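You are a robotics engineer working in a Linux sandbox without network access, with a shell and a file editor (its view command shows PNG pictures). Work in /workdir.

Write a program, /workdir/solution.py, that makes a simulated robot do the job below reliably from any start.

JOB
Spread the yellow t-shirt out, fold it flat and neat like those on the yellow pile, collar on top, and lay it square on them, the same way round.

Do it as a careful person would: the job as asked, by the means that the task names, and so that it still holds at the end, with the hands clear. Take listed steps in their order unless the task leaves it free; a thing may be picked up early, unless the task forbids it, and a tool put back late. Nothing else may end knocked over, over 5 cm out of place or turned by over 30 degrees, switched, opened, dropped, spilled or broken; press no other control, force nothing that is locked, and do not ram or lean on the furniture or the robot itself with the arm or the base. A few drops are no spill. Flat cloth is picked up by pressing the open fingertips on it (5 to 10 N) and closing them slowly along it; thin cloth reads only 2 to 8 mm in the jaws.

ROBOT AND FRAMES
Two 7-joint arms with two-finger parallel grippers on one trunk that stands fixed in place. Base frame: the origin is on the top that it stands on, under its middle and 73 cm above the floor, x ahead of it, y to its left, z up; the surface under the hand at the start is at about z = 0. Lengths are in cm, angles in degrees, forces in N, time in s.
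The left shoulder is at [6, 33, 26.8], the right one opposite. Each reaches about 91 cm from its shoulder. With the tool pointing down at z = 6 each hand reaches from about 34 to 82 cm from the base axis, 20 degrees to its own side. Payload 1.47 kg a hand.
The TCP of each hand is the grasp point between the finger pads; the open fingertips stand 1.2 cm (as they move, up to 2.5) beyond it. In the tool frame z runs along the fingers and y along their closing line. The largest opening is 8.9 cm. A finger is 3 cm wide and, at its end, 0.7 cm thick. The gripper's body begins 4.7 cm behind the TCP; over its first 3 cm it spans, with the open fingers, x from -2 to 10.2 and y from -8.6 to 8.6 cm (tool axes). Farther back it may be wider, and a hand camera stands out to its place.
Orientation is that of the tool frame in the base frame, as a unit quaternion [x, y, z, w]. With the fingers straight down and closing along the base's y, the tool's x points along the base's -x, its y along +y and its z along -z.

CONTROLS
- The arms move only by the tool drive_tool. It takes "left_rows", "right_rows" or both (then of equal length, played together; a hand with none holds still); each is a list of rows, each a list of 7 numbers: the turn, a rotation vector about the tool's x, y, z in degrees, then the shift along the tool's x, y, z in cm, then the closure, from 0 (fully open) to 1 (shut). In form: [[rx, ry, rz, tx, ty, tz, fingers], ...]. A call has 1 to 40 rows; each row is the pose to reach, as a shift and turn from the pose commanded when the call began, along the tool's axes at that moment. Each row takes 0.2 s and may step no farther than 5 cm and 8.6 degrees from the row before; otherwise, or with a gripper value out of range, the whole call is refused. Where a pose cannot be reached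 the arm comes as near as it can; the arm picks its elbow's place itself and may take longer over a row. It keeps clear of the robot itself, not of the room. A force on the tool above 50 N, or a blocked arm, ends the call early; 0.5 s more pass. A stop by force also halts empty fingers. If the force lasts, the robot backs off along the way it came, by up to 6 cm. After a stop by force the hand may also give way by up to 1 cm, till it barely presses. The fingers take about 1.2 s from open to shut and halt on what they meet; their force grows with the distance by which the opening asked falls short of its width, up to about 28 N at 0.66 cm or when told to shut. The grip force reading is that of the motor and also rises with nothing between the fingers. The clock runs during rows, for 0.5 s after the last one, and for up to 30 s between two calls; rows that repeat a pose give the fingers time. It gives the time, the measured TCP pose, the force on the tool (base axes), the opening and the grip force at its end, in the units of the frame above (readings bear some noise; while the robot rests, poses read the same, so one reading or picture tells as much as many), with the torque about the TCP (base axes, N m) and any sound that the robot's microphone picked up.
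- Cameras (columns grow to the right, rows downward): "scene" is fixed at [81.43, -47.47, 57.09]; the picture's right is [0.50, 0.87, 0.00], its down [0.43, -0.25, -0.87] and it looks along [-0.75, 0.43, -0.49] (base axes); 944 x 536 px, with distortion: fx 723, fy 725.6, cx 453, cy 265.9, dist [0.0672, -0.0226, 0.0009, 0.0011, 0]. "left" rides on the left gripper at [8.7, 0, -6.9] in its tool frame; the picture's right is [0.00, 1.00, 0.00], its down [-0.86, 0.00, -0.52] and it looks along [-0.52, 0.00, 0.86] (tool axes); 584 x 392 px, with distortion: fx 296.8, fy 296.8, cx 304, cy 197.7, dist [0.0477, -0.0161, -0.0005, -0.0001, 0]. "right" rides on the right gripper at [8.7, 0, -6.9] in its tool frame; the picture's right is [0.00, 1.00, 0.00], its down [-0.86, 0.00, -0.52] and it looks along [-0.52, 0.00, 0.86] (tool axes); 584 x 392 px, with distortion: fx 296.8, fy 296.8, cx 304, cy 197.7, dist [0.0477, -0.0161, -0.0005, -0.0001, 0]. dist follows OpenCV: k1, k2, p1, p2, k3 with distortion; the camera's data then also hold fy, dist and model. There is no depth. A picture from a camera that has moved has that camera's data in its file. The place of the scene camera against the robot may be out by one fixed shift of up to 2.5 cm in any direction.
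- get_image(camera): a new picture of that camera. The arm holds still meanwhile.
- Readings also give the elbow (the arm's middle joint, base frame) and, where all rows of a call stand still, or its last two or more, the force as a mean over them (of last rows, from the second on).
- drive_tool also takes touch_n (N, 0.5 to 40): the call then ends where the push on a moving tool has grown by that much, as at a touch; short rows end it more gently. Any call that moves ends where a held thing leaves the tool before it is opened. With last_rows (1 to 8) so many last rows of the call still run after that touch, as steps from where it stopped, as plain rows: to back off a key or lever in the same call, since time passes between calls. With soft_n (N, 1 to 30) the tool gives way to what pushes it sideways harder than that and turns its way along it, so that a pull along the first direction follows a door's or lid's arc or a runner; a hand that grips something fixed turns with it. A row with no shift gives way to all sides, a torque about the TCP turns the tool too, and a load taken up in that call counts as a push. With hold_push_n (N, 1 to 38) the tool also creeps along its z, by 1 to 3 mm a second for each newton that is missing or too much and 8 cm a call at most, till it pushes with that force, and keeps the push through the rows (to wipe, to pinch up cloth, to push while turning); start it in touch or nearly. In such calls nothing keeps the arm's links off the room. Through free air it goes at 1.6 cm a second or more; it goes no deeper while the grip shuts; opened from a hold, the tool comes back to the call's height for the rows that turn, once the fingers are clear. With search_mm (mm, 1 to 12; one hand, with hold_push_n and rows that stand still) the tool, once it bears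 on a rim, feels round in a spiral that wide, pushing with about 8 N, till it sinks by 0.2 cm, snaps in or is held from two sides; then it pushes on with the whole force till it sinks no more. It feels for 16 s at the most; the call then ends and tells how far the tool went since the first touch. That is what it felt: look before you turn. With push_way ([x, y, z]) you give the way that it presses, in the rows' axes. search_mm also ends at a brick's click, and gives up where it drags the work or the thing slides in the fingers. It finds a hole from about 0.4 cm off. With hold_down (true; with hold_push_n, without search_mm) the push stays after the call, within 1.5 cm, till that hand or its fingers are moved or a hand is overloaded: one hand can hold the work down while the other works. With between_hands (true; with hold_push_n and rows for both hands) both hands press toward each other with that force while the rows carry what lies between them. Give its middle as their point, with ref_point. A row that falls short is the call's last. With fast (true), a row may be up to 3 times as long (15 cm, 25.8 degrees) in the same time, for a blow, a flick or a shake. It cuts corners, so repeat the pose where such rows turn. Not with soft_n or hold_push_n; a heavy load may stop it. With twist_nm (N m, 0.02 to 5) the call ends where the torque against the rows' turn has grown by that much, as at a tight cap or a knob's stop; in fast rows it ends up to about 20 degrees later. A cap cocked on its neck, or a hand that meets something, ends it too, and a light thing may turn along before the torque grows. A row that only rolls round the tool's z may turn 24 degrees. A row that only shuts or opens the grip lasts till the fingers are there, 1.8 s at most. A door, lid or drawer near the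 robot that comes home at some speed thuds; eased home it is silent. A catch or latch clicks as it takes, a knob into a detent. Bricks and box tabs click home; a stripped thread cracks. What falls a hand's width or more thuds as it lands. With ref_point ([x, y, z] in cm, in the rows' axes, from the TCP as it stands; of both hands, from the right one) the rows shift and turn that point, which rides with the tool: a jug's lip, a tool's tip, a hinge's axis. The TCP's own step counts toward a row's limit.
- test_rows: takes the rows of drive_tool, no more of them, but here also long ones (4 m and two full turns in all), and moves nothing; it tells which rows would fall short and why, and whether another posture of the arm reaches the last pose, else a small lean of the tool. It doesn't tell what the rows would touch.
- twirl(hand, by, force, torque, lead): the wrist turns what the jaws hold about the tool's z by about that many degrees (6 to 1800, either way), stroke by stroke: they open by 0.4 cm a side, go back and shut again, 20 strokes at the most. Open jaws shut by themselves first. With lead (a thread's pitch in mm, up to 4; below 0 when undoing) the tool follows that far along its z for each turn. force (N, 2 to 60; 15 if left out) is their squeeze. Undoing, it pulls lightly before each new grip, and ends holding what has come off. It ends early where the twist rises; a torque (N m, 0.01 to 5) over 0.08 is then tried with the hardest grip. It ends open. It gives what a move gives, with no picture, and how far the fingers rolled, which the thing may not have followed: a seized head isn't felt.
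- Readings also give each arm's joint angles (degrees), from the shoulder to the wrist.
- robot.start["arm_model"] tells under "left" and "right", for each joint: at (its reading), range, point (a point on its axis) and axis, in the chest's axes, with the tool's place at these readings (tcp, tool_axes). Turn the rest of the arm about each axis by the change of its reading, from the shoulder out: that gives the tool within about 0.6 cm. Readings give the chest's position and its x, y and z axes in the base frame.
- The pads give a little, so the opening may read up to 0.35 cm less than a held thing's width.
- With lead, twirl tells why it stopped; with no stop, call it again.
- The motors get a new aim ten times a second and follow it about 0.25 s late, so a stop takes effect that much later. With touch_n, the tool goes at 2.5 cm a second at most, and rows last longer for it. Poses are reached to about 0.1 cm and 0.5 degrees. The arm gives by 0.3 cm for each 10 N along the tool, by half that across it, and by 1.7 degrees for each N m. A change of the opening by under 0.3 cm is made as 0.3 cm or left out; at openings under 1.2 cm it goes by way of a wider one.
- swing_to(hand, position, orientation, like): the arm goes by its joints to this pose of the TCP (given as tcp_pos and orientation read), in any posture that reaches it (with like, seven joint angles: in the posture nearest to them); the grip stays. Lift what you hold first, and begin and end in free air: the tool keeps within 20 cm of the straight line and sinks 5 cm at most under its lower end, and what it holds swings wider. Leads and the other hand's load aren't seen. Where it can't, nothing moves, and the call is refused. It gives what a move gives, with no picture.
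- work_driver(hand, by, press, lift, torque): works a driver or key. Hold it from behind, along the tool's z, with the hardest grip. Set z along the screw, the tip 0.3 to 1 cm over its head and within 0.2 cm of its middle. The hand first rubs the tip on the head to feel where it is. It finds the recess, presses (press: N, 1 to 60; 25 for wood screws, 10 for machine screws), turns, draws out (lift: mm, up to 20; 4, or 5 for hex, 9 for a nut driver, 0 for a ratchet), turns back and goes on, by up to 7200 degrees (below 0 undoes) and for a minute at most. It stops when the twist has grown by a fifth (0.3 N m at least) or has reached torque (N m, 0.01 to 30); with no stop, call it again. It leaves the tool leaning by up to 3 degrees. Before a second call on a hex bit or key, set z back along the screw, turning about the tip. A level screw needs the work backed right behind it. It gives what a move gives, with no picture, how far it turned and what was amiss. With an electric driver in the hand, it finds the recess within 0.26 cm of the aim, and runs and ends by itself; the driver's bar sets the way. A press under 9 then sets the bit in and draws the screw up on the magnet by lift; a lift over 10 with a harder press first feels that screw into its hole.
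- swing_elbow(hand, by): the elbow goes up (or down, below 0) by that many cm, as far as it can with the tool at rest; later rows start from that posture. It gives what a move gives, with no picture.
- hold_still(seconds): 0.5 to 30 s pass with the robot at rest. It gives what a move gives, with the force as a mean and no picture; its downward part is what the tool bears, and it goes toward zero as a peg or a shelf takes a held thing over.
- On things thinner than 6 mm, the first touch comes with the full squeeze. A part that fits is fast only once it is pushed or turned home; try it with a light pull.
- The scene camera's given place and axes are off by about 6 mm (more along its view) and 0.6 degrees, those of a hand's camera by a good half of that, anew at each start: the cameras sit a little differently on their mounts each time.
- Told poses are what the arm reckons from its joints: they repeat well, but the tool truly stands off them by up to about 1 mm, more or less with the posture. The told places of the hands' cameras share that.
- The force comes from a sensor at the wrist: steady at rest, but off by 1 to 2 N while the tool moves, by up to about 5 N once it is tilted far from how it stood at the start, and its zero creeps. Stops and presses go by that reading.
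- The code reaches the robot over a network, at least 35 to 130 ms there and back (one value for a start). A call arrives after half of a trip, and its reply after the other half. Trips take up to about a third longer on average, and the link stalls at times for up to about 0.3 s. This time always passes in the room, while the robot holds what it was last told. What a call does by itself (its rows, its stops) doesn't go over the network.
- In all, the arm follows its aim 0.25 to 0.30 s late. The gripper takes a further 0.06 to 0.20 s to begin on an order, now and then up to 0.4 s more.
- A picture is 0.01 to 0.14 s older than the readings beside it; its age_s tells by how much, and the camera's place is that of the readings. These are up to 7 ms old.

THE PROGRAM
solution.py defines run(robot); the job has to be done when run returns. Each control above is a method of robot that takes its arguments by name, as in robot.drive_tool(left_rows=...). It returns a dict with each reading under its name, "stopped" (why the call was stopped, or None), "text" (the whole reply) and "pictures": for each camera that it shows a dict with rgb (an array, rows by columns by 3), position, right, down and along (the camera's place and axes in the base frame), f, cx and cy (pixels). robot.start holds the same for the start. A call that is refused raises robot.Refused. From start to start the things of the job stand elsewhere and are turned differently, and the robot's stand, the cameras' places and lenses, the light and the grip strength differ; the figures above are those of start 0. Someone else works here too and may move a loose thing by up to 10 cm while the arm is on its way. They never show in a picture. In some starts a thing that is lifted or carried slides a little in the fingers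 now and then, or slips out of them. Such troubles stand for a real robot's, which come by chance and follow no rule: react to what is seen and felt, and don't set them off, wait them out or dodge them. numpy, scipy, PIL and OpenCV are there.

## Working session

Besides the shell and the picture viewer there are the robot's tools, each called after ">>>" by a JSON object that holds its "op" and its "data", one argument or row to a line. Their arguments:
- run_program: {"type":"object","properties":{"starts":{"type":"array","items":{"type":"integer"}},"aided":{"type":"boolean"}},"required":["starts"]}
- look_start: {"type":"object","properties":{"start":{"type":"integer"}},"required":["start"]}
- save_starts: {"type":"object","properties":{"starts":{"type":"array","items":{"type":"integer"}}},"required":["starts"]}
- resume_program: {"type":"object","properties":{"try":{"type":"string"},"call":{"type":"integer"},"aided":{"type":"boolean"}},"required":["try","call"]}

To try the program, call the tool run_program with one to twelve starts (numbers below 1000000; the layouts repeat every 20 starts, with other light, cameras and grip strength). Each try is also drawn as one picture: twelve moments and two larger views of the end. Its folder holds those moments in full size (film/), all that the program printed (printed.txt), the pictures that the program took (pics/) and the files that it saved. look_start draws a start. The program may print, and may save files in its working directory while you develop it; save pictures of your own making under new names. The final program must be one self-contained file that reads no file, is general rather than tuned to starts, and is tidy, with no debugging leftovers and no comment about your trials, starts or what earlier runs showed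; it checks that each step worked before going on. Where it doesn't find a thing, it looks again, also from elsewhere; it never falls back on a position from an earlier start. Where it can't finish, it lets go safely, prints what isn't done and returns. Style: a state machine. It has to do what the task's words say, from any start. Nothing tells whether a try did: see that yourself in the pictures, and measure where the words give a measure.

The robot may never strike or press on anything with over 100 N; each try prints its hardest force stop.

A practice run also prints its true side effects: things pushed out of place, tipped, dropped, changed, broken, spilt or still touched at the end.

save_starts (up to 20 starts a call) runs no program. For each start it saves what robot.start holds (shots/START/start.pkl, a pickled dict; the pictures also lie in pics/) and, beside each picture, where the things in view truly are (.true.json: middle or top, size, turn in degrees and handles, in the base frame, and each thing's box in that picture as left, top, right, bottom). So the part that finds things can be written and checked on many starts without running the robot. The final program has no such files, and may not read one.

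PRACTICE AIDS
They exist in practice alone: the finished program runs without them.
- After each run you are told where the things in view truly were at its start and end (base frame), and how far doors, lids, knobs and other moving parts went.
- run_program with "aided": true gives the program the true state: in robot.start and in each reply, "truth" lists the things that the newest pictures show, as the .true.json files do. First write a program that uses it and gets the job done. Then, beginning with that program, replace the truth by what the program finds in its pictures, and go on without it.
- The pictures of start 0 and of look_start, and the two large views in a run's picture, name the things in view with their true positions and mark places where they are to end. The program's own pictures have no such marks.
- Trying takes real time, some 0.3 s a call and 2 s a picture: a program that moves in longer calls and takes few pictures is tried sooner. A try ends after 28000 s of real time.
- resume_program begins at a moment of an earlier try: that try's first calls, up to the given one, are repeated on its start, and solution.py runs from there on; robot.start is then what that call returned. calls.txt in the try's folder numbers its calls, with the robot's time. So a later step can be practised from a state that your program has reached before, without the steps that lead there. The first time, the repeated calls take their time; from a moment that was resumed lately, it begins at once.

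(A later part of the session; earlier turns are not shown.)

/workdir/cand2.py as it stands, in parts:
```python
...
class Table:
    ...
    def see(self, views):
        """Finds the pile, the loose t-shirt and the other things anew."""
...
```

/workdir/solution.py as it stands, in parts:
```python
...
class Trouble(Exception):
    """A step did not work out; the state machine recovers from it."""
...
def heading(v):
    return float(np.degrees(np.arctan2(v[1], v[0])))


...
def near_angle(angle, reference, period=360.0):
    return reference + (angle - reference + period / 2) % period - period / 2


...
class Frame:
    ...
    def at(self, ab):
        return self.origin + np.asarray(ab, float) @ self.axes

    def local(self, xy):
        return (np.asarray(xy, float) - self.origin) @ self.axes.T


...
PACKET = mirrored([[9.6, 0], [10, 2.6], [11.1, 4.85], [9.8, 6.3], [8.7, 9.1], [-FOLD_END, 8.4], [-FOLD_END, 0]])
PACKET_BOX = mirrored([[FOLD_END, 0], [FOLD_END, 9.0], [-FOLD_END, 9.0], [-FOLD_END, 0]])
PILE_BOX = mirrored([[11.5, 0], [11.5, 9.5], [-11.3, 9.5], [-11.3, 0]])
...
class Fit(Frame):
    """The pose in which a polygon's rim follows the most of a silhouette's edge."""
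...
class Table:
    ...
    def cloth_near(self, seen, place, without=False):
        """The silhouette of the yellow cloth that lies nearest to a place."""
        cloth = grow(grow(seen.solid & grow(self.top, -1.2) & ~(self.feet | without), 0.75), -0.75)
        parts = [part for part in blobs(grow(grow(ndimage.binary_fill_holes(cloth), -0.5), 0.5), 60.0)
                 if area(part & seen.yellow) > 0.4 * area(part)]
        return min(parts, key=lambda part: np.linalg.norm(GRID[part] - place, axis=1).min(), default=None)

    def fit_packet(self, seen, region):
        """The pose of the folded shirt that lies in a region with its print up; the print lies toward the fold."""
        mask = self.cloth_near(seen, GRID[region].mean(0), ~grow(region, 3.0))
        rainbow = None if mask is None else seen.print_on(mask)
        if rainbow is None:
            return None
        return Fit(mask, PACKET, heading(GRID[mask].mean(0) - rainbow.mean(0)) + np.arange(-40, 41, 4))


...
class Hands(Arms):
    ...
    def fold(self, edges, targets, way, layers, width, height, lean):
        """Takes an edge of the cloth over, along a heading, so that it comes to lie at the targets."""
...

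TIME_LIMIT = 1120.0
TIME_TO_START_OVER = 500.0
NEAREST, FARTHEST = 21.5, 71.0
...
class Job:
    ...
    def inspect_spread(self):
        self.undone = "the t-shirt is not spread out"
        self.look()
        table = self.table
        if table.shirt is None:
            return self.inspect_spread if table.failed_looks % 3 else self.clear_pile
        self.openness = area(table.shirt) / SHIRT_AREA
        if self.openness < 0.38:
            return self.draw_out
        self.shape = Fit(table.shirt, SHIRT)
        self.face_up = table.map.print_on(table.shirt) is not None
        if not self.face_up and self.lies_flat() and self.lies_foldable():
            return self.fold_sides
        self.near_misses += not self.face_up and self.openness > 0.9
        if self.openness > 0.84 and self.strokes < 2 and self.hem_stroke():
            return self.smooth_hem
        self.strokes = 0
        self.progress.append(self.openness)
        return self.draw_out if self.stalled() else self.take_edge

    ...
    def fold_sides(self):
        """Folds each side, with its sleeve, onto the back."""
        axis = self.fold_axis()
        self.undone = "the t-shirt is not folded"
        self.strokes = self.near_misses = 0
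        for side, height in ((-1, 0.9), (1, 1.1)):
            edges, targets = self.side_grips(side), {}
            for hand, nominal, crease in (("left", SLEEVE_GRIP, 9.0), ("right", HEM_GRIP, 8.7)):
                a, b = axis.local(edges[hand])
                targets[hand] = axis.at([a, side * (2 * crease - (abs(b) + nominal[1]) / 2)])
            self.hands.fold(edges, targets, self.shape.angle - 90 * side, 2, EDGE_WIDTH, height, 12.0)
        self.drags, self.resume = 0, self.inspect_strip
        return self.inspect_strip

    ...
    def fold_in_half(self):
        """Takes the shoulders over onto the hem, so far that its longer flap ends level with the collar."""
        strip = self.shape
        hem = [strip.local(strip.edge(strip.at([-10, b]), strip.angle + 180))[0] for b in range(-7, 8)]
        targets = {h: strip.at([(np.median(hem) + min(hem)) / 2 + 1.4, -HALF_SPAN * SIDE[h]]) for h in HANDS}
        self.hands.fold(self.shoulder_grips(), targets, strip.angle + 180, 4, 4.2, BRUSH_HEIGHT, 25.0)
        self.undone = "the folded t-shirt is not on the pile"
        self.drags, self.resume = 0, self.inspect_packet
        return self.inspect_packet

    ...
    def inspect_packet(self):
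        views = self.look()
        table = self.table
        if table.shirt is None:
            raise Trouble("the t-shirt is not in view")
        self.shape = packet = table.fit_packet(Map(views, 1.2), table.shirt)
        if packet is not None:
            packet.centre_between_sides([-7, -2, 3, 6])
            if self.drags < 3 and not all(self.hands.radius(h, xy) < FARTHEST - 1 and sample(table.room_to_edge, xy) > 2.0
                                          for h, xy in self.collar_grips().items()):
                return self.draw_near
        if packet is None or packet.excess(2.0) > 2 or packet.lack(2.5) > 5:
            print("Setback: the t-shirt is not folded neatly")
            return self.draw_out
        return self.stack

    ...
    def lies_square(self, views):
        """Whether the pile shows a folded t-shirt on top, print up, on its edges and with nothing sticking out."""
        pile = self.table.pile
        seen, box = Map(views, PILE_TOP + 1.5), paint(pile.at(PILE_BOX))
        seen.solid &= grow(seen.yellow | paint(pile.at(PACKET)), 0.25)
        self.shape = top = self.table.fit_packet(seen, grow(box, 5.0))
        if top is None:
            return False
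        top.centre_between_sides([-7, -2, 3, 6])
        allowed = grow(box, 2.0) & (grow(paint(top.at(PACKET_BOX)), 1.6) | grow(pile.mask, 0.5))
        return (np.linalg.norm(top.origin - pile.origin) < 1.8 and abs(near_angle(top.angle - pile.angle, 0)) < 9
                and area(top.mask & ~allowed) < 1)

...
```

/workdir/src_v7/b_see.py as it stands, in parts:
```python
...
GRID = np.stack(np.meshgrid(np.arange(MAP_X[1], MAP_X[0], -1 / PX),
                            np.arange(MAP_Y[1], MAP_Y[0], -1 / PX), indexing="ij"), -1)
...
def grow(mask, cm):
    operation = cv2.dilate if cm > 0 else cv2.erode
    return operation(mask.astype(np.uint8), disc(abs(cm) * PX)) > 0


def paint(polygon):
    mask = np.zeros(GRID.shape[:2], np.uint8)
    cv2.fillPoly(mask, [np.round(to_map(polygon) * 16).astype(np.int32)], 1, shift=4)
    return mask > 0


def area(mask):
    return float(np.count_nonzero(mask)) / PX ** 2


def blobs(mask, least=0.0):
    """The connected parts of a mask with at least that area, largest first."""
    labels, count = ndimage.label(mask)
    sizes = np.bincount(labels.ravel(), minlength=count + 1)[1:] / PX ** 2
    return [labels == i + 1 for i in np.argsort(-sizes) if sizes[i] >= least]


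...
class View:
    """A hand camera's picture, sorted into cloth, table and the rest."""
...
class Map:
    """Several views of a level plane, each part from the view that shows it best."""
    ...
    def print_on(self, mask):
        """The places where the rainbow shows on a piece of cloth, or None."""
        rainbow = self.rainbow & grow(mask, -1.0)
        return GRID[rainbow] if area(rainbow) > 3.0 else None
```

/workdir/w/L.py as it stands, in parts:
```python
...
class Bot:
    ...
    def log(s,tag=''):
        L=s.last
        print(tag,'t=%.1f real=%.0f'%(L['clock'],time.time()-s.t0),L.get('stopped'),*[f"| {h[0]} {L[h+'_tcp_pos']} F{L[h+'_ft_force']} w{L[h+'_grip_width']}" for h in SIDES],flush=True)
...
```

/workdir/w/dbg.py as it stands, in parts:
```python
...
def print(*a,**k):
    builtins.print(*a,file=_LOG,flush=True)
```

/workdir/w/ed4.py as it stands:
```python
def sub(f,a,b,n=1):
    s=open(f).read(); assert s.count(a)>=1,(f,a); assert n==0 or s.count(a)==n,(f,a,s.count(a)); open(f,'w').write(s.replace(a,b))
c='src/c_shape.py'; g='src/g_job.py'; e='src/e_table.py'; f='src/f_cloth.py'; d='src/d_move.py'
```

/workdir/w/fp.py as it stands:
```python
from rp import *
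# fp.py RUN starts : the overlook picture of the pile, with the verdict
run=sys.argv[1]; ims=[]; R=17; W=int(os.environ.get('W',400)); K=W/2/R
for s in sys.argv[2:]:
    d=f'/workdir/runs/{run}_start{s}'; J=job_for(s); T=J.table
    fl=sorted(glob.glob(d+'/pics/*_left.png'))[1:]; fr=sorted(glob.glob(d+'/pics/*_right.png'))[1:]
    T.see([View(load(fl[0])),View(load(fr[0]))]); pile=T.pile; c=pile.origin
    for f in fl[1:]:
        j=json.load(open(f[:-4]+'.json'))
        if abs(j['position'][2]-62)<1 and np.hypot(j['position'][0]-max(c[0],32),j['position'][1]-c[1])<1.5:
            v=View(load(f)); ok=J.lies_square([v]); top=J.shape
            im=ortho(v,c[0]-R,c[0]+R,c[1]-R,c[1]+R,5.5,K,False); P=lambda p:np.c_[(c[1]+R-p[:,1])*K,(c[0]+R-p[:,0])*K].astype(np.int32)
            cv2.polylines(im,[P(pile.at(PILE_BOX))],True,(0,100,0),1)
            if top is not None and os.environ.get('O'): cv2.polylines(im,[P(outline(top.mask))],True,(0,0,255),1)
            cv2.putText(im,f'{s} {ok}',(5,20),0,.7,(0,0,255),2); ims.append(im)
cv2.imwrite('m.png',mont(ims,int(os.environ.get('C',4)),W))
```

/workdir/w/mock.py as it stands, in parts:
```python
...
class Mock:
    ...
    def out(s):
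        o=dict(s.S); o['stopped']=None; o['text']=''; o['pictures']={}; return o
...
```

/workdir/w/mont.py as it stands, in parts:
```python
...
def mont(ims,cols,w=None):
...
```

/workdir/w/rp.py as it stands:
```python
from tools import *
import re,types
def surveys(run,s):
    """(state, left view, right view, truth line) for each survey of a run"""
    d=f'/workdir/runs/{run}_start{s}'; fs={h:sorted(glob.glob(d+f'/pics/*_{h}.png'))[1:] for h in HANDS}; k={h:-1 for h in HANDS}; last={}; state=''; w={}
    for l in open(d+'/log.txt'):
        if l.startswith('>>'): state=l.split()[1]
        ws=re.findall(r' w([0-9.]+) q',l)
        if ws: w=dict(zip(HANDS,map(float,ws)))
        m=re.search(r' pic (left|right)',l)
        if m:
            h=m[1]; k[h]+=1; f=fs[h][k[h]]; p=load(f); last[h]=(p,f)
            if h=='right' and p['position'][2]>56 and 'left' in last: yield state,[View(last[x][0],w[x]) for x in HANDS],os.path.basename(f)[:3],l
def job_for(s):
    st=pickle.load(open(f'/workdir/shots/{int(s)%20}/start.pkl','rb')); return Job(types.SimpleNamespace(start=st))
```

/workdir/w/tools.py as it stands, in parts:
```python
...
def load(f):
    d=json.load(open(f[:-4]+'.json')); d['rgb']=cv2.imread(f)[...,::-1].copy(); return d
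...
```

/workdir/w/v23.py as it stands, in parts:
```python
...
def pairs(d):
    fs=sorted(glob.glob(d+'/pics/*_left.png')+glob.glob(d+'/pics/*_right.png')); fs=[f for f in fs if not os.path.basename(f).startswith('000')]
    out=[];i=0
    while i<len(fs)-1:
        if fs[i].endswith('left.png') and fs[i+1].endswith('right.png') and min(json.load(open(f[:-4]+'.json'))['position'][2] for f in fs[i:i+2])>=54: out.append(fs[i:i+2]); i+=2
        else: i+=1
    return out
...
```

View /workdir/runs/035_start112/film.png

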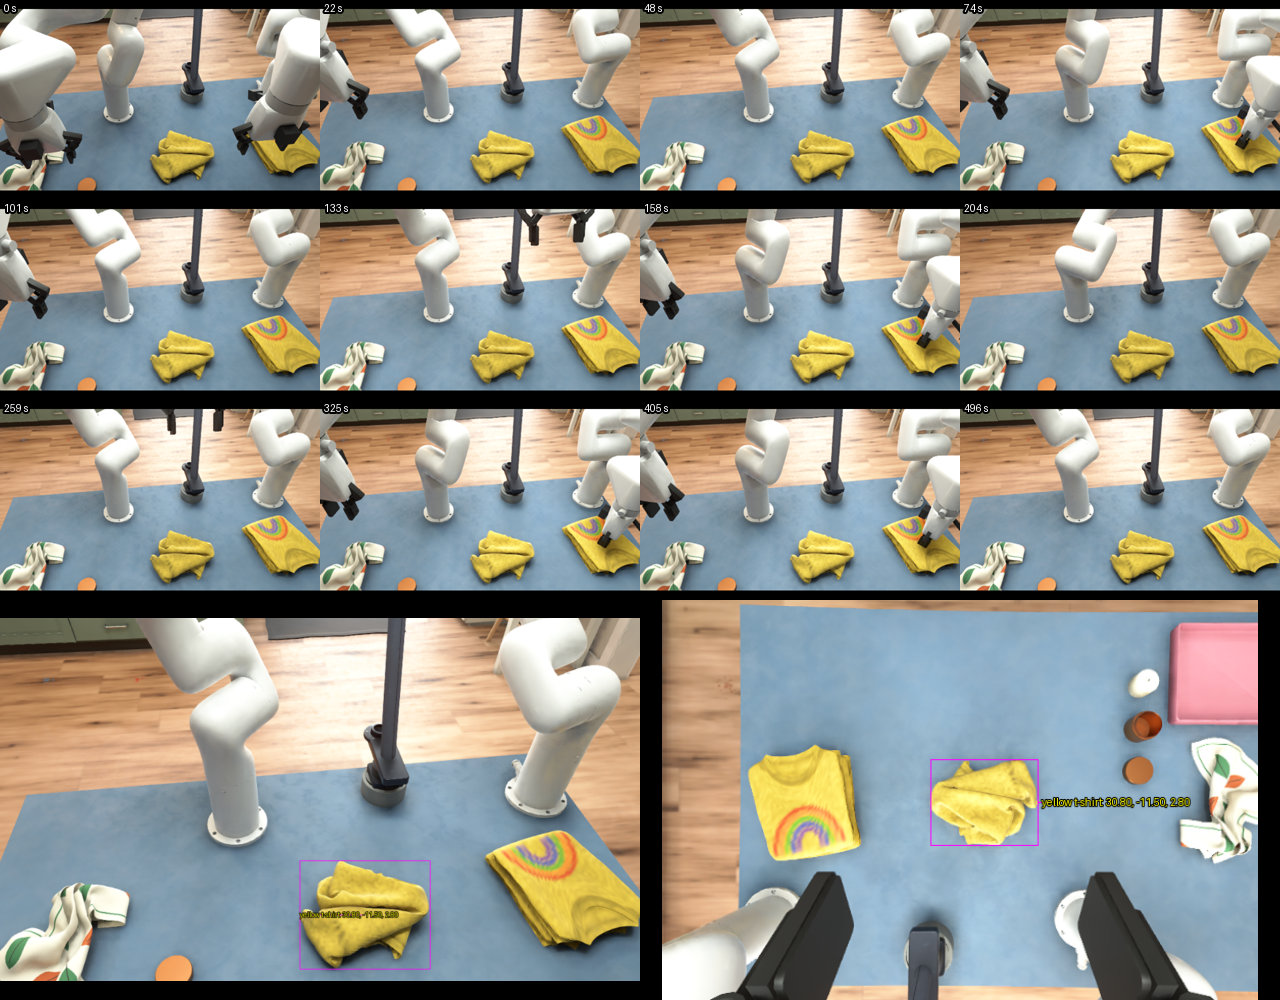

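```bash
cd /workdir/w; export OMP_NUM_THREADS=1; sed -n '/^class View/,$p' ../src/b_see.py; cat > v26.py <<'E'
from v23 import *
s='112';J=job_for(s);T=J.table;P=pairs(f'/workdir/runs/035_start{s}')
V=[View(load(f)) for f in P[0]]; T.see(V); m=T.map
print(T.shirt is None,T.pile.origin,T.pile.angle,area(m.yellow),area(m.solid&T.top),[ (round(area(p)),round(area(p&m.yellow)),np.round(GRID[p].mean(0))) for p in blobs(m.solid&grow(T.top,-0.5),20)])
ims=[cv2.imread(f) for f in P[0]]
for k in (m.yellow,m.solid,T.top,T.things): ims.append(cv2.cvtColor((k[::-1,::-1]*255).astype(np.uint8),cv2.COLOR_GRAY2BGR))
cv2.imwrite('m.png',mont(ims,3,560))
E
timeout 60 python v26.py
```

```text
class View:
    """A hand camera's picture, sorted into cloth, table and the rest."""

    def __init__(self, picture, finger_width=FULL_WIDTH):
        self.rgb = np.ascontiguousarray(picture["rgb"])
        self.place = np.array(picture["position"], float)
        self.axes = np.array([picture["right"], picture["down"], picture["along"]], float)
        self.focal = np.array([picture["f"], picture.get("fy", picture["f"])], float)
        self.centre = np.array([picture["cx"], picture["cy"]], float)
        self.lens = np.array(picture.get("dist", np.zeros(5)), float)
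        self.clear = ~self._fingers(finger_width)
        self._sort_colours()

    def _pixels(self, in_camera):
        flat = in_camera[..., :2] / np.maximum(in_camera[..., 2:], 1e-3)
        x, y = flat[..., 0], flat[..., 1]
        r2 = np.minimum(x * x + y * y, 2.5)
        k1, k2, p1, p2, k3 = self.lens
        gain = 1 + r2 * (k1 + r2 * (k2 + r2 * k3))
        bent = np.stack([x * gain + 2 * p1 * x * y + p2 * (r2 + 2 * x * x),
                         y * gain + 2 * p2 * x * y + p1 * (r2 + 2 * y * y)], -1)
        return bent * self.focal + self.centre

    def project(self, points):
        return self._pixels((np.asarray(points, float) - self.place) @ self.axes.T)

    def _fingers(self, width):
        mask = np.zeros(self.rgb.shape[:2], np.uint8)
        axes = np.array([[0, 1, 0], [-0.857, 0, -0.516], [-0.516, 0, 0.857]])
        tip = tip_depth(width)
        for side in (-1, 1):
            for reach, z_range in ((1.0, (tip, -2.0)), (1.8, (-2.0, -5.0)), (4.0, (-4.0, -6.0))):
                box = np.array([[x, side * (width / 2 + y), z] for x in (-1.6, 1.6)
                                for y in (-0.1, reach) for z in z_range])
                corners = self._pixels((box - [8.7, 0, -6.9]) @ axes.T)
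                cv2.fillConvexPoly(mask, cv2.convexHull(corners.astype(np.int32)), 1)
        return cv2.dilate(mask, disc(5)) > 0

    def _sort_colours(self):
        smooth = cv2.GaussianBlur(self.rgb, (0, 0), 0.8).astype(np.float32)
        r, g, b = smooth[..., 0], smooth[..., 1], smooth[..., 2]
        warm = (r - b) / (smooth.max(-1) + 12)
        green_share = (g - r) / np.maximum(b - r, 1)
        self.yellow = ((g - b > 0.64 * (r - b)) & (g < 1.12 * r + 4) & self.clear
                       & (warm > np.interp(g, [205, 240], [0.3, 0.06])))
        self.table = (warm < -0.035) & (green_share > 0.3) & (green_share < 1.5) & self.clear
        red = (r - g > 16) & (r - g > 0.52 * (r - b)) & (r - b > 30)
        violet = (b - g > 12) & (green_share < 0.25)
        self.rainbow = (red | violet) & self.clear
        self.glare = cv2.GaussianBlur((smooth.min(-1) > 215).astype(np.float32), (0, 0), 8)
        tint = np.clip(-400 * warm, 0, 255).astype(np.uint8)
        self.pale = (tint < 0.55 * cv2.medianBlur(tint, 81)) & self.clear
        white = (smooth.min(-1) > 236) & ~self.yellow & ~self.table & self.clear
        if white.any():
            blueness = np.clip(100 + 4 * (b - r), 0, 255).astype(np.uint8)
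            sure_table = cv2.morphologyEx(self.table.astype(np.uint8), cv2.MORPH_OPEN, disc(4)) > 0
            seeds = np.where(self.yellow, 1, np.where(sure_table, 2, 0)).astype(np.int32)
            seeds = cv2.watershed(np.dstack([blueness] * 3), seeds)
            self.yellow |= white & (seeds == 1)
            self.table |= white & (seeds == 2)

    def onto(self, image, z):
        """The image as a map of the level plane at height z."""
        uv = self.project(np.dstack([GRID, np.full(GRID.shape[:2], z)])).astype(np.float32)
        if image.dtype == bool:
            return cv2.remap(image.astype(np.uint8) * 255, uv[..., 0], uv[..., 1], cv2.INTER_LINEAR) > 127
        return cv2.remap(image, uv[..., 0], uv[..., 1], cv2.INTER_LINEAR)


class Map:
    """Several views of a level plane, each part from the view that shows it best."""

    def __init__(self, views, z):
        costs = [np.linalg.norm(GRID - view.place[:2], axis=-1) / (view.place[2] - z)
                 + 1.5 * view.onto(view.glare, z) + 99 * ~view.onto(view.clear, z) for view in views]
        best = np.argmin(costs, axis=0)
        self.seen, self.bare, self.pale, self.yellow, self.rainbow = (
            np.choose(best, [view.onto(getattr(view, name), z) for view in views])
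            for name in ("clear", "table", "pale", "yellow", "rainbow"))
        self.solid = grow(grow(self.seen & ~self.bare, -0.25), 0.25)

    def print_on(self, mask):
        """The places where the rainbow shows on a piece of cloth, or None."""
        rainbow = self.rainbow & grow(mask, -1.0)
        return GRID[rainbow] if area(rainbow) > 3.0 else None


True [31.  25.6] 14.537849827958752 990.4375 589.875 [(448, 355, array([30., 25.])), (103, 9, array([ 7., 32.]))]
```

View /workdir/w/m.png

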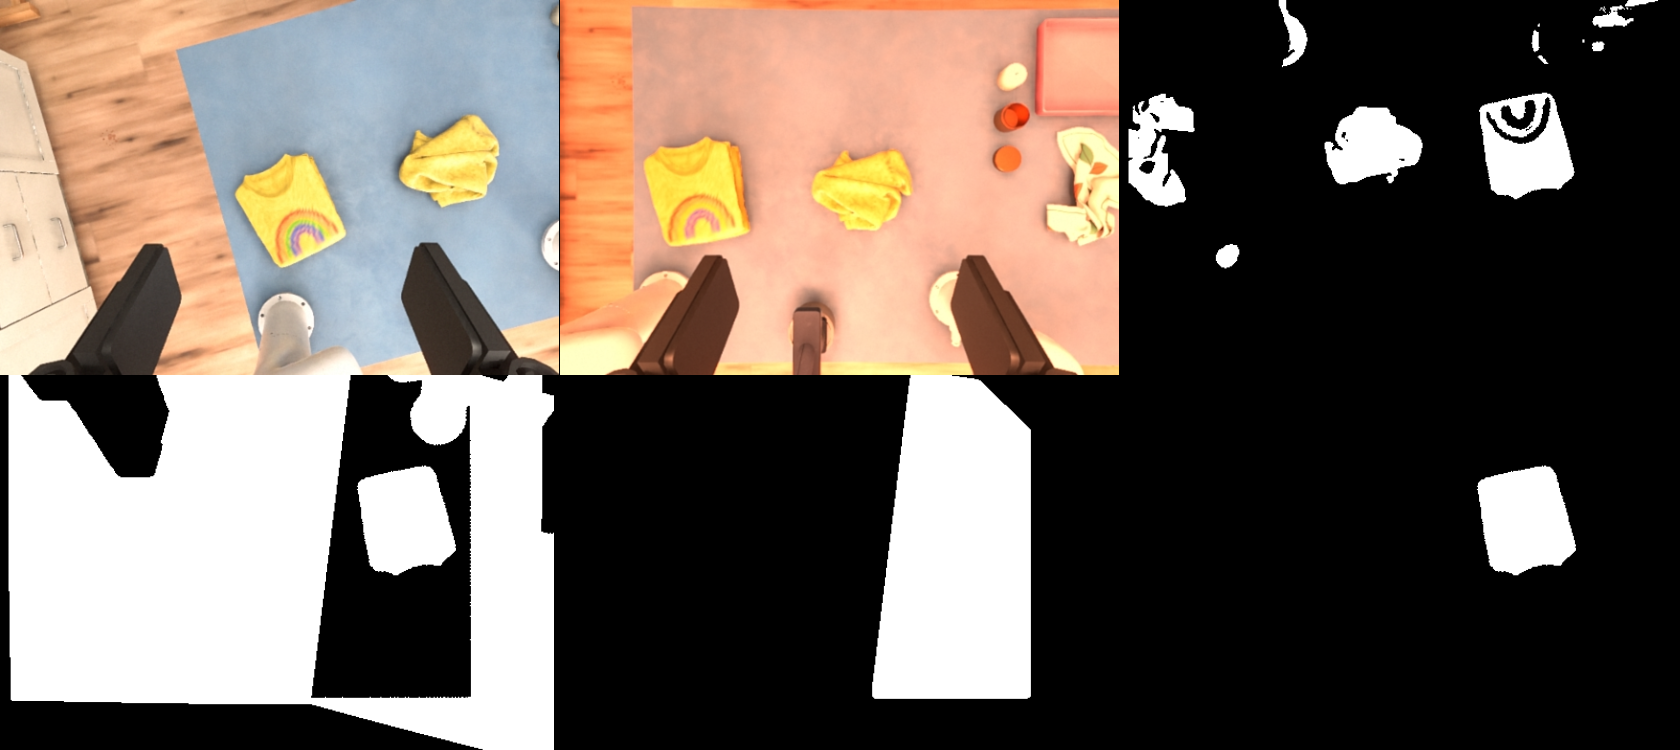

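```bash
cd /workdir/w; export OMP_NUM_THREADS=1; cat > v27.py <<'E'
import glob,cv2,numpy as np,os,json
def tc(rgb):
    p=rgb[::4,::4].reshape(-1,3).astype(np.float32); p=p[p[:,1]>0.6*np.median(p[:,1])]
    k=p[:,2]/p[:,1]; lo,hi=np.percentile(k,[75,92]); return np.median(p[(k>=lo)&(k<=hi)],0)
rows=[]
for d in sorted(glob.glob('/workdir/runs/03[2-5]_start*')):
    for h in('left','right'):
        fs=sorted(glob.glob(d+f'/pics/*_{h}.png'))[:14]; c=np.array([tc(cv2.imread(f)[...,::-1]) for f in fs])
        if len(c)<2: continue
        rg=c[:,0]/c[:,1]; bg=c[:,2]/c[:,1]
        rows.append((np.median(rg[1:]/bg[1:]),f"{os.path.basename(d)} {h} start {rg[0]:.2f} {bg[0]:.2f} | r/g {rg[1:].min():.2f}-{rg[1:].max():.2f} b/g {bg[1:].min():.2f}-{bg[1:].max():.2f} {np.median(c[1:],0)}",rg[1:].min(),rg[1:].max(),bg[1:].min(),bg[1:].max(),np.median(rg),np.median(bg)))
rows.sort()
for r in rows[:5]+rows[-8:]: print(r[1])
a=np.array([r[2:] for r in rows[:-1]]); print(len(rows),a.min(0),a.max(0),np.median(a,0))
E
timeout 50 python v27.py
```

```text
034_start82 right start 0.73 1.24 | r/g 0.72-0.73 b/g 1.24-1.26 [103. 142. 176.]
035_start114 left start 0.71 1.24 | r/g 0.72-0.73 b/g 1.22-1.24 [ 95. 131. 160.]
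033_start75 right start 0.74 1.25 | r/g 0.74-0.75 b/g 1.25-1.27 [ 79.5 106.5 134.5]
035_start119 left start 0.76 1.28 | r/g 0.76-0.78 b/g 1.26-1.28 [ 99. 128. 163.]
035_start106 left start 0.76 1.23 | r/g 0.75-0.77 b/g 1.24-1.27 [136. 179. 224.]
033_start65 left start 0.83 1.15 | r/g 0.83-0.85 b/g 1.13-1.15 [146. 173. 197.]
034_start95 right start 0.86 1.12 | r/g 0.85-0.86 b/g 1.13-1.14 [156. 183. 209.]
032_start51 left start 0.86 1.13 | r/g 0.85-0.85 b/g 1.13-1.13 [138. 163. 184.]
034_start91 right start 0.84 1.11 | r/g 0.83-0.84 b/g 1.10-1.12 [156. 187. 207.]
034_start98 left start 0.82 1.10 | r/g 0.81-0.83 b/g 1.07-1.10 [184. 223. 244.]
035_start112 left start 0.88 1.10 | r/g 0.88-0.89 b/g 1.09-1.10 [153. 173. 189.]
034_start98 right start 0.88 1.08 | r/g 0.88-0.89 b/g 1.07-1.08 [183. 206. 222.]
035_start112 right start 1.36 0.85 | r/g 1.36-1.37 b/g 0.85-0.85 [220. 161. 137.]
73 [0.7194245  0.729927   1.0625     1.0801886  0.72235787 1.075775  ] [0.88439304 0.8908046  1.2635659  1.2777778  0.8879196  1.272057  ] [0.79821265 0.80992556 1.1620567  1.1881775  0.8042903  1.1742222 ]
```

```bash
cd /workdir/w; export OMP_NUM_THREADS=1; (timeout 100 python fp.py 035 106 108 109 110 111 113 114 116 117 118 119 >/dev/null 2>&1; cp m.png fp35.png)
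```

```text
(no output)
```

View /workdir/w/fp35.png

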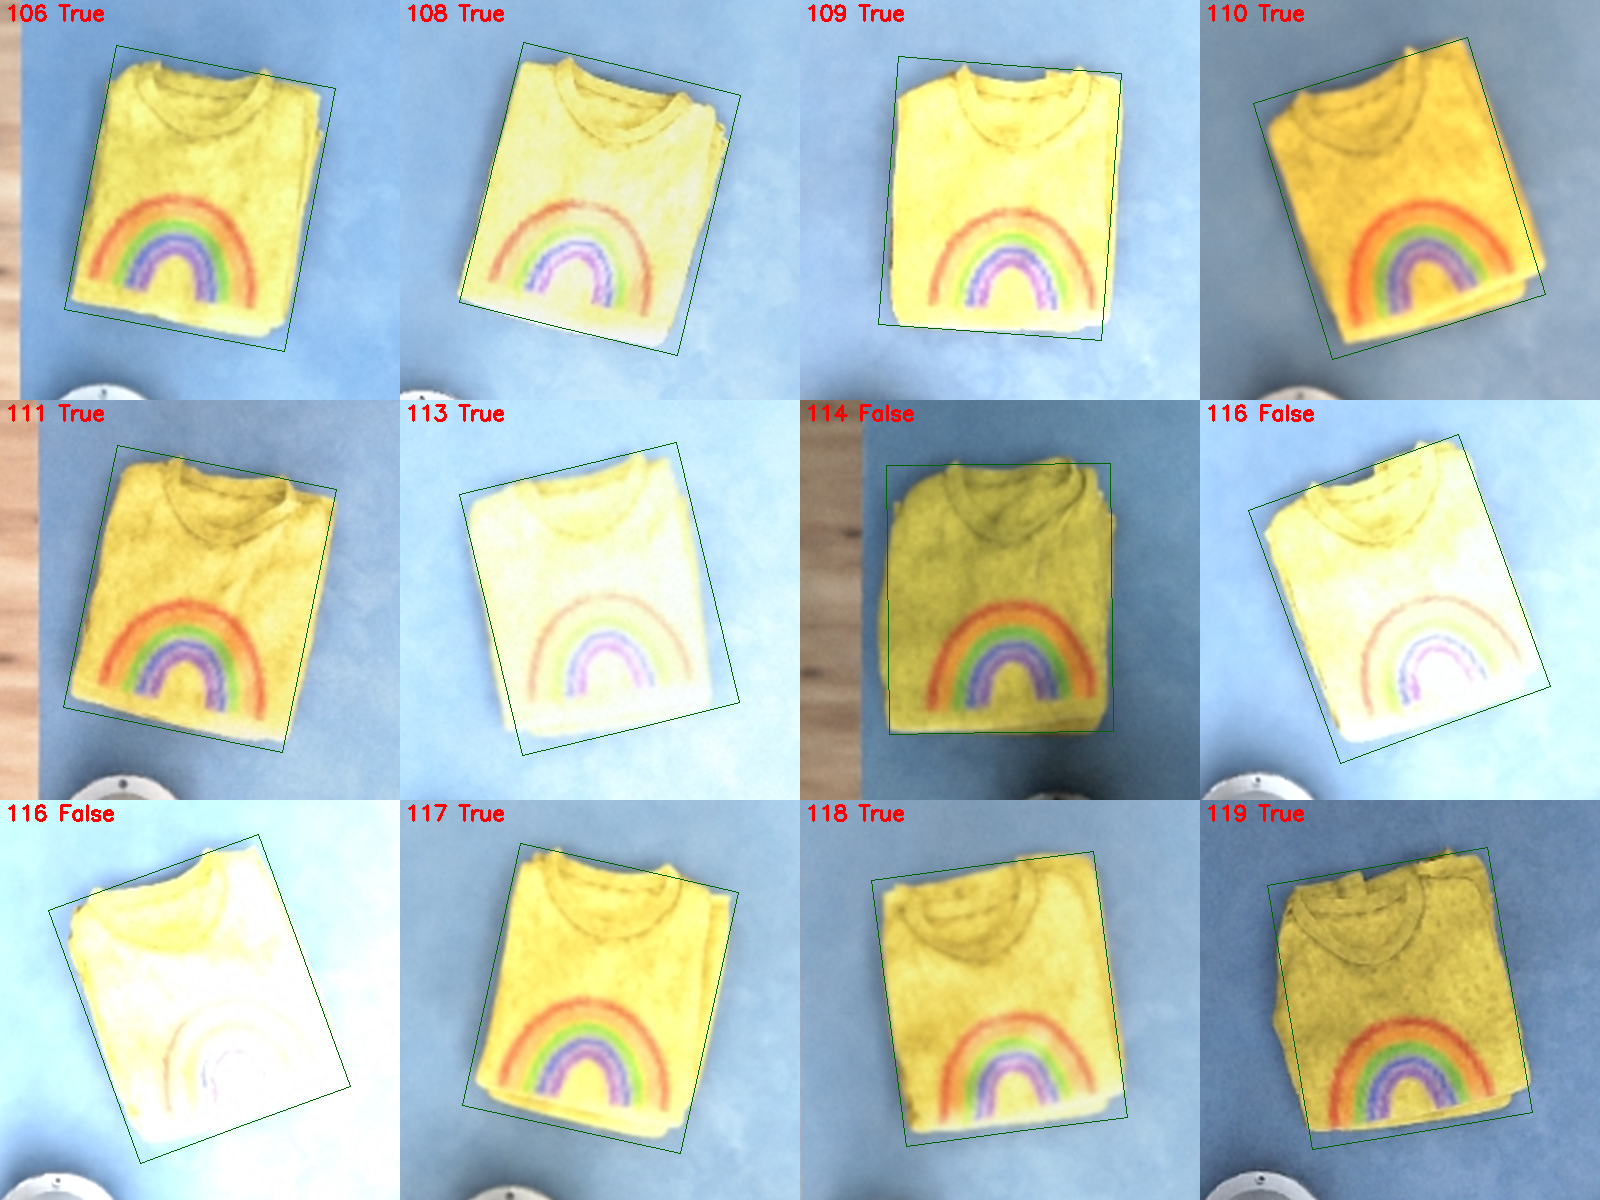

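```bash
cd /workdir; export OMP_NUM_THREADS=1 OPENBLAS_NUM_THREADS=1; cp -r src src_v8; python - <<'E'
exec(open('w/ed4.py').read())
b='/workdir/src/b_see.py'
t=open(b).read()
t=t.replace('''class View:
''','''def without_cast(rgb):
    """The picture as it is or, if the blue table shows a strong colour cast, balanced by the table's colour."""
    pixels = rgb[::4, ::4].reshape(-1, 3) + 1.0
    pixels = pixels[pixels[:, 1] > 0.6 * np.median(pixels[:, 1])]
    blueness = pixels[:, 2] / pixels[:, 1]
    low, high = np.percentile(blueness, [75, 92])
    table = np.median(pixels[(blueness >= low) & (blueness <= high)], axis=0)
    gains = np.array([0.8, 1.0, 1.17]) * table[1] / table
    if np.abs(np.log(gains)).max() < 0.16 or table.min() > 215:
        return np.ascontiguousarray(rgb)
    r, g, b = np.moveaxis(rgb * gains, -1, 0)
    burnt = (rgb[..., 0] > 200) & (b < 0.9 * g)
    r = np.where(burnt, np.maximum(r, np.minimum(rgb[..., 0], 1.12 * g)), r)
    return np.clip(np.dstack([r, g, b]), 0, 255).astype(np.uint8)


class View:
''',1).replace('self.rgb = np.ascontiguousarray(picture["rgb"])','self.rgb = without_cast(picture["rgb"])',1)
open(b,'w').write(t)
sub(g,'''        if table.shirt is None:
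            return self.inspect_spread if table.failed_looks % 3 else self.clear_pile
''','''        if table.shirt is None and not self.openness:
            raise Trouble("the t-shirt is not in view")
        if table.shirt is None:
            return self.inspect_spread if table.failed_looks % 3 else self.clear_pile
''')
E
cat src/[a-y]_*.py > solution.py; cd w; head -12 tools.py; cat > v28.py <<'E'
from v23 import *
G={}; exec(compile(open('/workdir/solution.py').read(),'solution.py','exec'),G)
import mock
s='112';J=G['Job'](mock.Mock(12));T=J.table;P=pairs(f'/workdir/runs/035_start{s}')
for p in P[:2]:
    V=[G['View'](load(f)) for f in p]; J.survey=lambda:V; print(J.inspect_spread().__name__,round(J.openness,2),T.pile.origin,T.pile.angle,T.far_edge,flush=True)
m=T.map; v=V[1]
im=np.zeros_like(v.rgb); im[v.table]=(200,100,0); im[v.yellow]=(0,220,220); im[v.rainbow]=(0,0,255)
ims=[v.rgb[...,::-1].copy(),im]
for k in (m.solid,T.things,T.shirt,m.yellow): ims.append(cv2.cvtColor((k*255).astype(np.uint8),cv2.COLOR_GRAY2BGR))
cv2.imwrite('m.png',mont(ims,3,560))
E
cat > v29.py <<'E'
from v23 import *
for run,s in (('035','114'),('035','116'),('034','98')):
    d=f'/workdir/runs/{run}_start{s}'; J=job_for(s); T=J.table; P=pairs(d)
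    T.see([View(load(f)) for f in P[0]]); pile=T.pile; c=pile.origin
    for f in sorted(glob.glob(d+'/pics/*_left.png'))[2:]:
        j=json.load(open(f[:-4]+'.json'))
        if abs(j['position'][2]-62)<1 and np.hypot(j['position'][0]-max(c[0],32),j['position'][1]-c[1])<1.5:
            ok=J.lies_square([View(load(f))]); top=J.shape
            if top is None: print(s,'no top'); continue
            box=paint(pile.at(PILE_BOX)); al=grow(box,2.0)&(grow(paint(top.at(PACKET_BOX)),1.6)|grow(pile.mask,0.5))
            print(s,ok,np.round(pile.local(top.origin),1),round(near_angle(top.angle-pile.angle,0),1),area(top.mask&~al),[area(top.mask&~al&~grow(box,k)) for k in(0.3,0.7,1.0)],flush=True)
E
(timeout 70 python v29.py > o1.txt 2>&1 &) ; timeout 70 python v28.py; while pgrep -f v29.py >/dev/null; do sleep 1; done; cat o1.txt
```

```text
import json,glob,sys,pickle,os
import numpy as np, cv2
sys.path.insert(0,'/workdir/w')
from mont import mont
np.set_printoptions(precision=1,suppress=True,linewidth=200)
for f in sorted(glob.glob('/workdir/src/[a-y]_*.py')): exec(compile(open(f).read(),f,'exec'))
def load(f):
    d=json.load(open(f[:-4]+'.json')); d['rgb']=cv2.imread(f)[...,::-1].copy(); return d
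def ortho(c,x0=5,x1=75,y0=-50,y1=45,z=0.3,s=10,grid=True):
    X,Y=np.meshgrid(x1-np.arange(int((x1-x0)*s))/s,y1-np.arange(int((y1-y0)*s))/s,indexing='ij')
    uv=c.project(np.stack([X,Y,X*0+z],-1)).astype(np.float32)
    im=cv2.remap(c.rgb[...,::-1],uv[...,0],uv[...,1],cv2.INTER_CUBIC)
draw_out 0.21 [31.  25.6] 14.537849827958752 72.0
draw_out 0.21 [31.1 25.6] 14.502412440405521 72.0
114 False [-0.3  0.2] -4.2 1.8125 [0.625, 0.0, 0.0]
116 no top
116 no top
98 False [-0.2  0.8] -2.0 1.4375 [0.8125, 0.0, 0.0]
```

View /workdir/w/m.png

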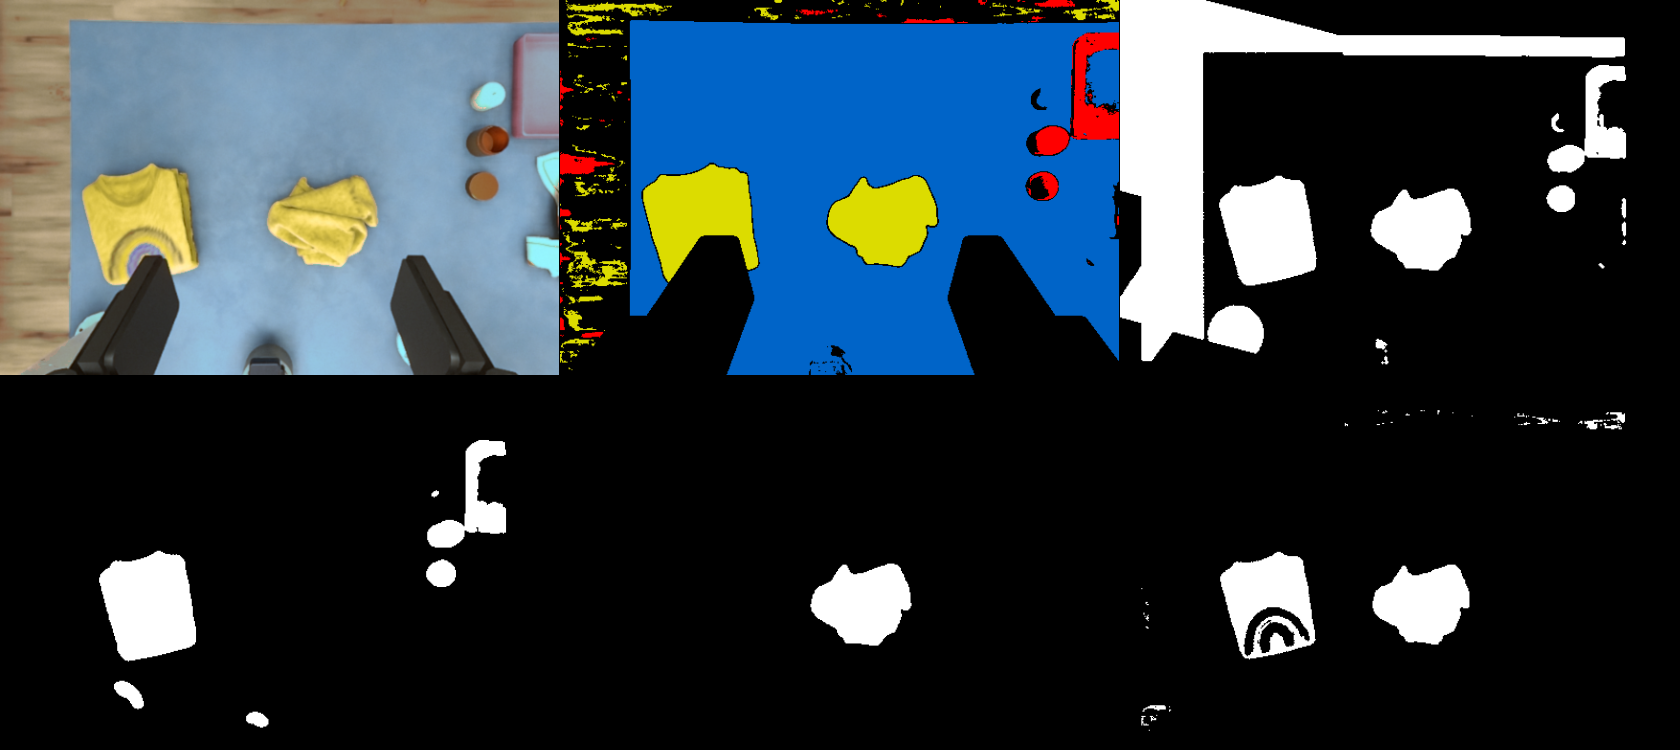

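```bash
cd /workdir; export OMP_NUM_THREADS=1 OPENBLAS_NUM_THREADS=1; python - <<'E'
exec(open('w/ed4.py').read())
b='/workdir/src/b_see.py'
t=open(b).read()
def rep(t,o,n):
    assert t.count(o)==1,o
    return t.replace(o,n)
t=rep(t,'''    burnt = (rgb[..., 0] > 200) & (b < 0.9 * g)
    r = np.where(burnt, np.maximum(r, np.minimum(rgb[..., 0], 1.12 * g)), r)
''','''    red_clipped = (rgb[..., 0] > 200) & ((b < 0.9 * g) | (g > 1.3 * table[1]))
    r = np.where(red_clipped, np.max([r, g, 0.88 * rgb[..., 0]], axis=0), r)
''')
t=rep(t,"self.seen, self.bare, self.pale, self.yellow, self.rainbow = (","self.seen, self.bare, self.pale, self.yellow, self.rainbow, self.glare = (")
t=rep(t,'("clear", "table", "pale", "yellow", "rainbow"))','("clear", "table", "pale", "yellow", "rainbow", "glare"))')
open(b,'w').write(t)
sub(e,'''    def fit_packet(self, seen, region):
        """The pose of the folded shirt that lies in a region with its print up; the print lies toward the fold."""
        mask = self.cloth_near(seen, GRID[region].mean(0), ~grow(region, 3.0))
        rainbow = None if mask is None else seen.print_on(mask)
        if rainbow is None:
            return None
        return Fit(mask, PACKET, heading(GRID[mask].mean(0) - rainbow.mean(0)) + np.arange(-40, 41, 4))
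''','''    def fit_packet(self, seen, region, laid_at=None):
        """The pose of the folded shirt that lies in a region with its print up; the print lies toward the fold.

        Where glare hides the print, the outline alone is fitted, near the heading at which the shirt was laid.
        """
        mask = self.cloth_near(seen, GRID[region].mean(0), ~grow(region, 3.0))
        if mask is None:
            return None
        rainbow = seen.print_on(mask)
        if rainbow is not None:
            return Fit(mask, PACKET, heading(GRID[mask].mean(0) - rainbow.mean(0)) + np.arange(-40, 41, 4))
        if laid_at is not None and seen.glare[mask].mean() > 0.15:
            return Fit(mask, PACKET, laid_at + np.arange(-40, 41, 4))
        return None
''')
sub(g,"self.table.fit_packet(seen, grow(box, 5.0))","self.table.fit_packet(seen, grow(box, 5.0), pile.angle)")
sub(g,"table.fit_packet(Map(views, 1.2), table.shirt)","table.fit_packet(Map(views, 1.2), table.shirt, self.shape.angle + 180)") if 0 else None
sub(g,"| grow(pile.mask, 0.5))","| grow(box | pile.mask, 0.7))")
sub(g,"TIME_LIMIT = 1120.0\nTIME_TO_START_OVER = 500.0","TIME_LIMIT = 2400.0\nTIME_TO_START_OVER = 1100.0")
E
cat src/[a-y]_*.py > solution.py; cd w
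sed -i 's/for p in P\[:2\]:/for p in P[:1]:/; s/^m=T.map; v=V\[1\]/m=T.map; v=V[1]; R=G["Map"]([v],4.0); print("print area, right camera only",area(R.rainbow\&grow(T.pile.mask,-1)),"false print on the heap",area(R.rainbow\&grow(T.shirt,-1)))/' v28.py
cat > v29.py <<'E'
from v23 import *
for run,s in (('035','114'),('035','116'),('034','98'),('035','113'),('035','119')):
    d=f'/workdir/runs/{run}_start{s}'; J=job_for(s); T=J.table; P=pairs(d)
    T.see([View(load(f)) for f in P[0]]); pile=T.pile; c=pile.origin
    for f in sorted(glob.glob(d+'/pics/*_left.png'))[2:]:
        j=json.load(open(f[:-4]+'.json'))
        if abs(j['position'][2]-62)<1 and np.hypot(j['position'][0]-max(c[0],32),j['position'][1]-c[1])<1.5:
            v=View(load(f)); ok=J.lies_square([v]); top=J.shape; box=paint(pile.at(PILE_BOX))
            print(s,ok,'glare',round(float(Map([v],5.5).glare[box].mean()),2),None if top is None else (np.round(pile.local(top.origin),1),round(near_angle(top.angle-pile.angle,0),1),[area(top.mask&~grow(box,k)) for k in(0.7,1.5,2.0)]),flush=True)
E
cat > v30.py <<'E'
from tools import *
n=0;hit={}
for f in sorted(glob.glob('/workdir/runs/03[3-5]_start*/pics/*_left.png')+glob.glob('/workdir/runs/03[3-5]_start*/pics/*_right.png')):
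    rgb=np.ascontiguousarray(cv2.imread(f)[...,::-1]); n+=1
    if not np.array_equal(without_cast(rgb),rgb): k=f.split('/')[3]+f[-9:]; hit[k]=hit.get(k,0)+1
print(n,hit)
E
(timeout 90 python v29.py > o1.txt 2>&1 &) ; timeout 40 python v28.py; timeout 60 python v30.py; while pgrep -f v29.py >/dev/null; do sleep 1; done; cat o1.txt
```

```text
draw_out 0.21 [31.  25.6] 14.537849827958752 72.0
print area, right camera only 7.5 false print on the heap 0.0
1264 {'035_start112right.png': 37}
114 True glare 0.0 (array([-0.3,  0.2]), -4.2, [0.9375, 0.0, 0.0])
116 True glare 0.41 (array([ 1.4, -0.2]), 0.5, [0.0, 0.0, 0.0])
116 False glare 0.67 (array([1.4, 1.5]), -24.3, [0.0, 0.0, 0.0])
98 True glare 0.46 (array([-0.2,  0.8]), -2.0, [0.375, 0.0, 0.0])
113 True glare 0.5 (array([0.5, 0.7]), -5.3, [0.0, 0.0, 0.0])
119 True glare 0.0 (array([0.7, 0.3]), 0.6, [2.25, 0.0, 0.0])
```

View /workdir/w/m.png

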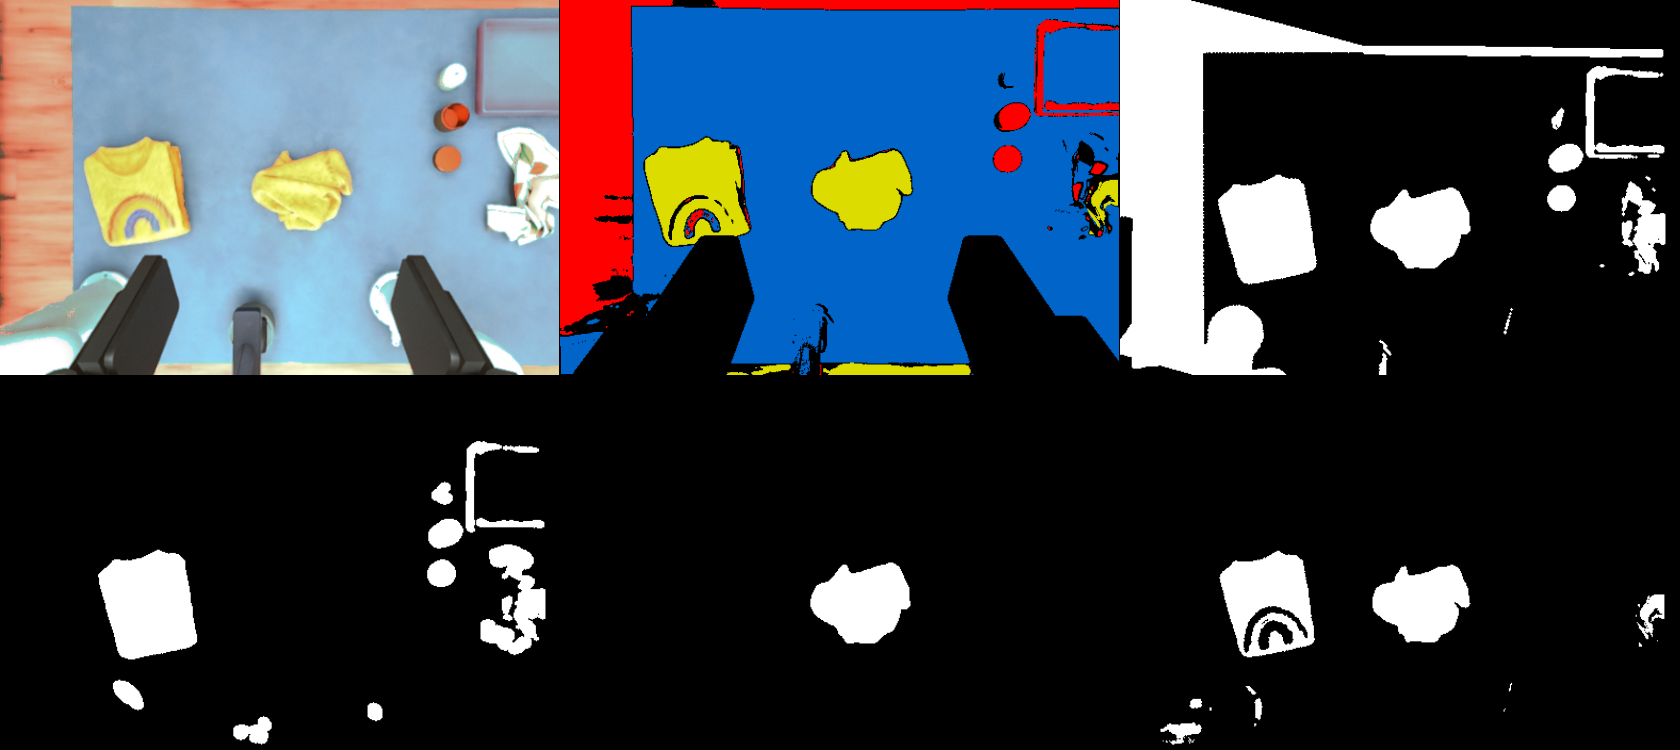

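```bash
cd /workdir; export OMP_NUM_THREADS=1 OPENBLAS_NUM_THREADS=1; cp solution.py cand3.py; sed -i 's/^TIME_LIMIT = 2400.0/TIME_LIMIT = 125.0/' solution.py; grep -n "arm_model" solution.py; cd w; cat > v31.py <<'E'
from v23 import *
import mock
G={}; exec(compile(open('/workdir/cand3.py').read(),'cand3.py','exec'),G); G['print']=lambda *a,**k:None
def view(f,cast):
    p=load(f)
    if cast and f.endswith(cast+'.png'): p['rgb']=np.clip(p['rgb']*np.array([1.62,0.96,0.70]),0,255).astype(np.uint8)
    return G['View'](p)
for s in ('110','117'):
    P=pairs(f'/workdir/runs/035_start{s}')
    for cast in (None,'right','left'):
        J=G['Job'](mock.Mock(int(s)%20)); out=[]; st='inspect_spread'
        for p in P:
            V=[view(f,cast) for f in p]; J.survey=lambda:V
            k=len(P)-P.index(p); st={1:'inspect_packet',2:'inspect_strip',3:'inspect_strip'}.get(k,'inspect_spread')
            if k==2: J.shape=G['Frame']((0,0),172)
            try: out.append(getattr(J,st)().__name__+('^' if st=='inspect_spread' and J.face_up else ''))
            except Exception as e: out.append('!'+str(e))
        print(s,cast,' '.join(out),np.round(J.shape.origin,1),round(J.shape.angle),flush=True)
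E
nohup timeout 500 python v31.py > o3.txt 2>&1 &
```

```text
448:        self.chain = {h: Chain(robot.start["arm_model"][h], robot.start["chest position"]) for h in HANDS}
```

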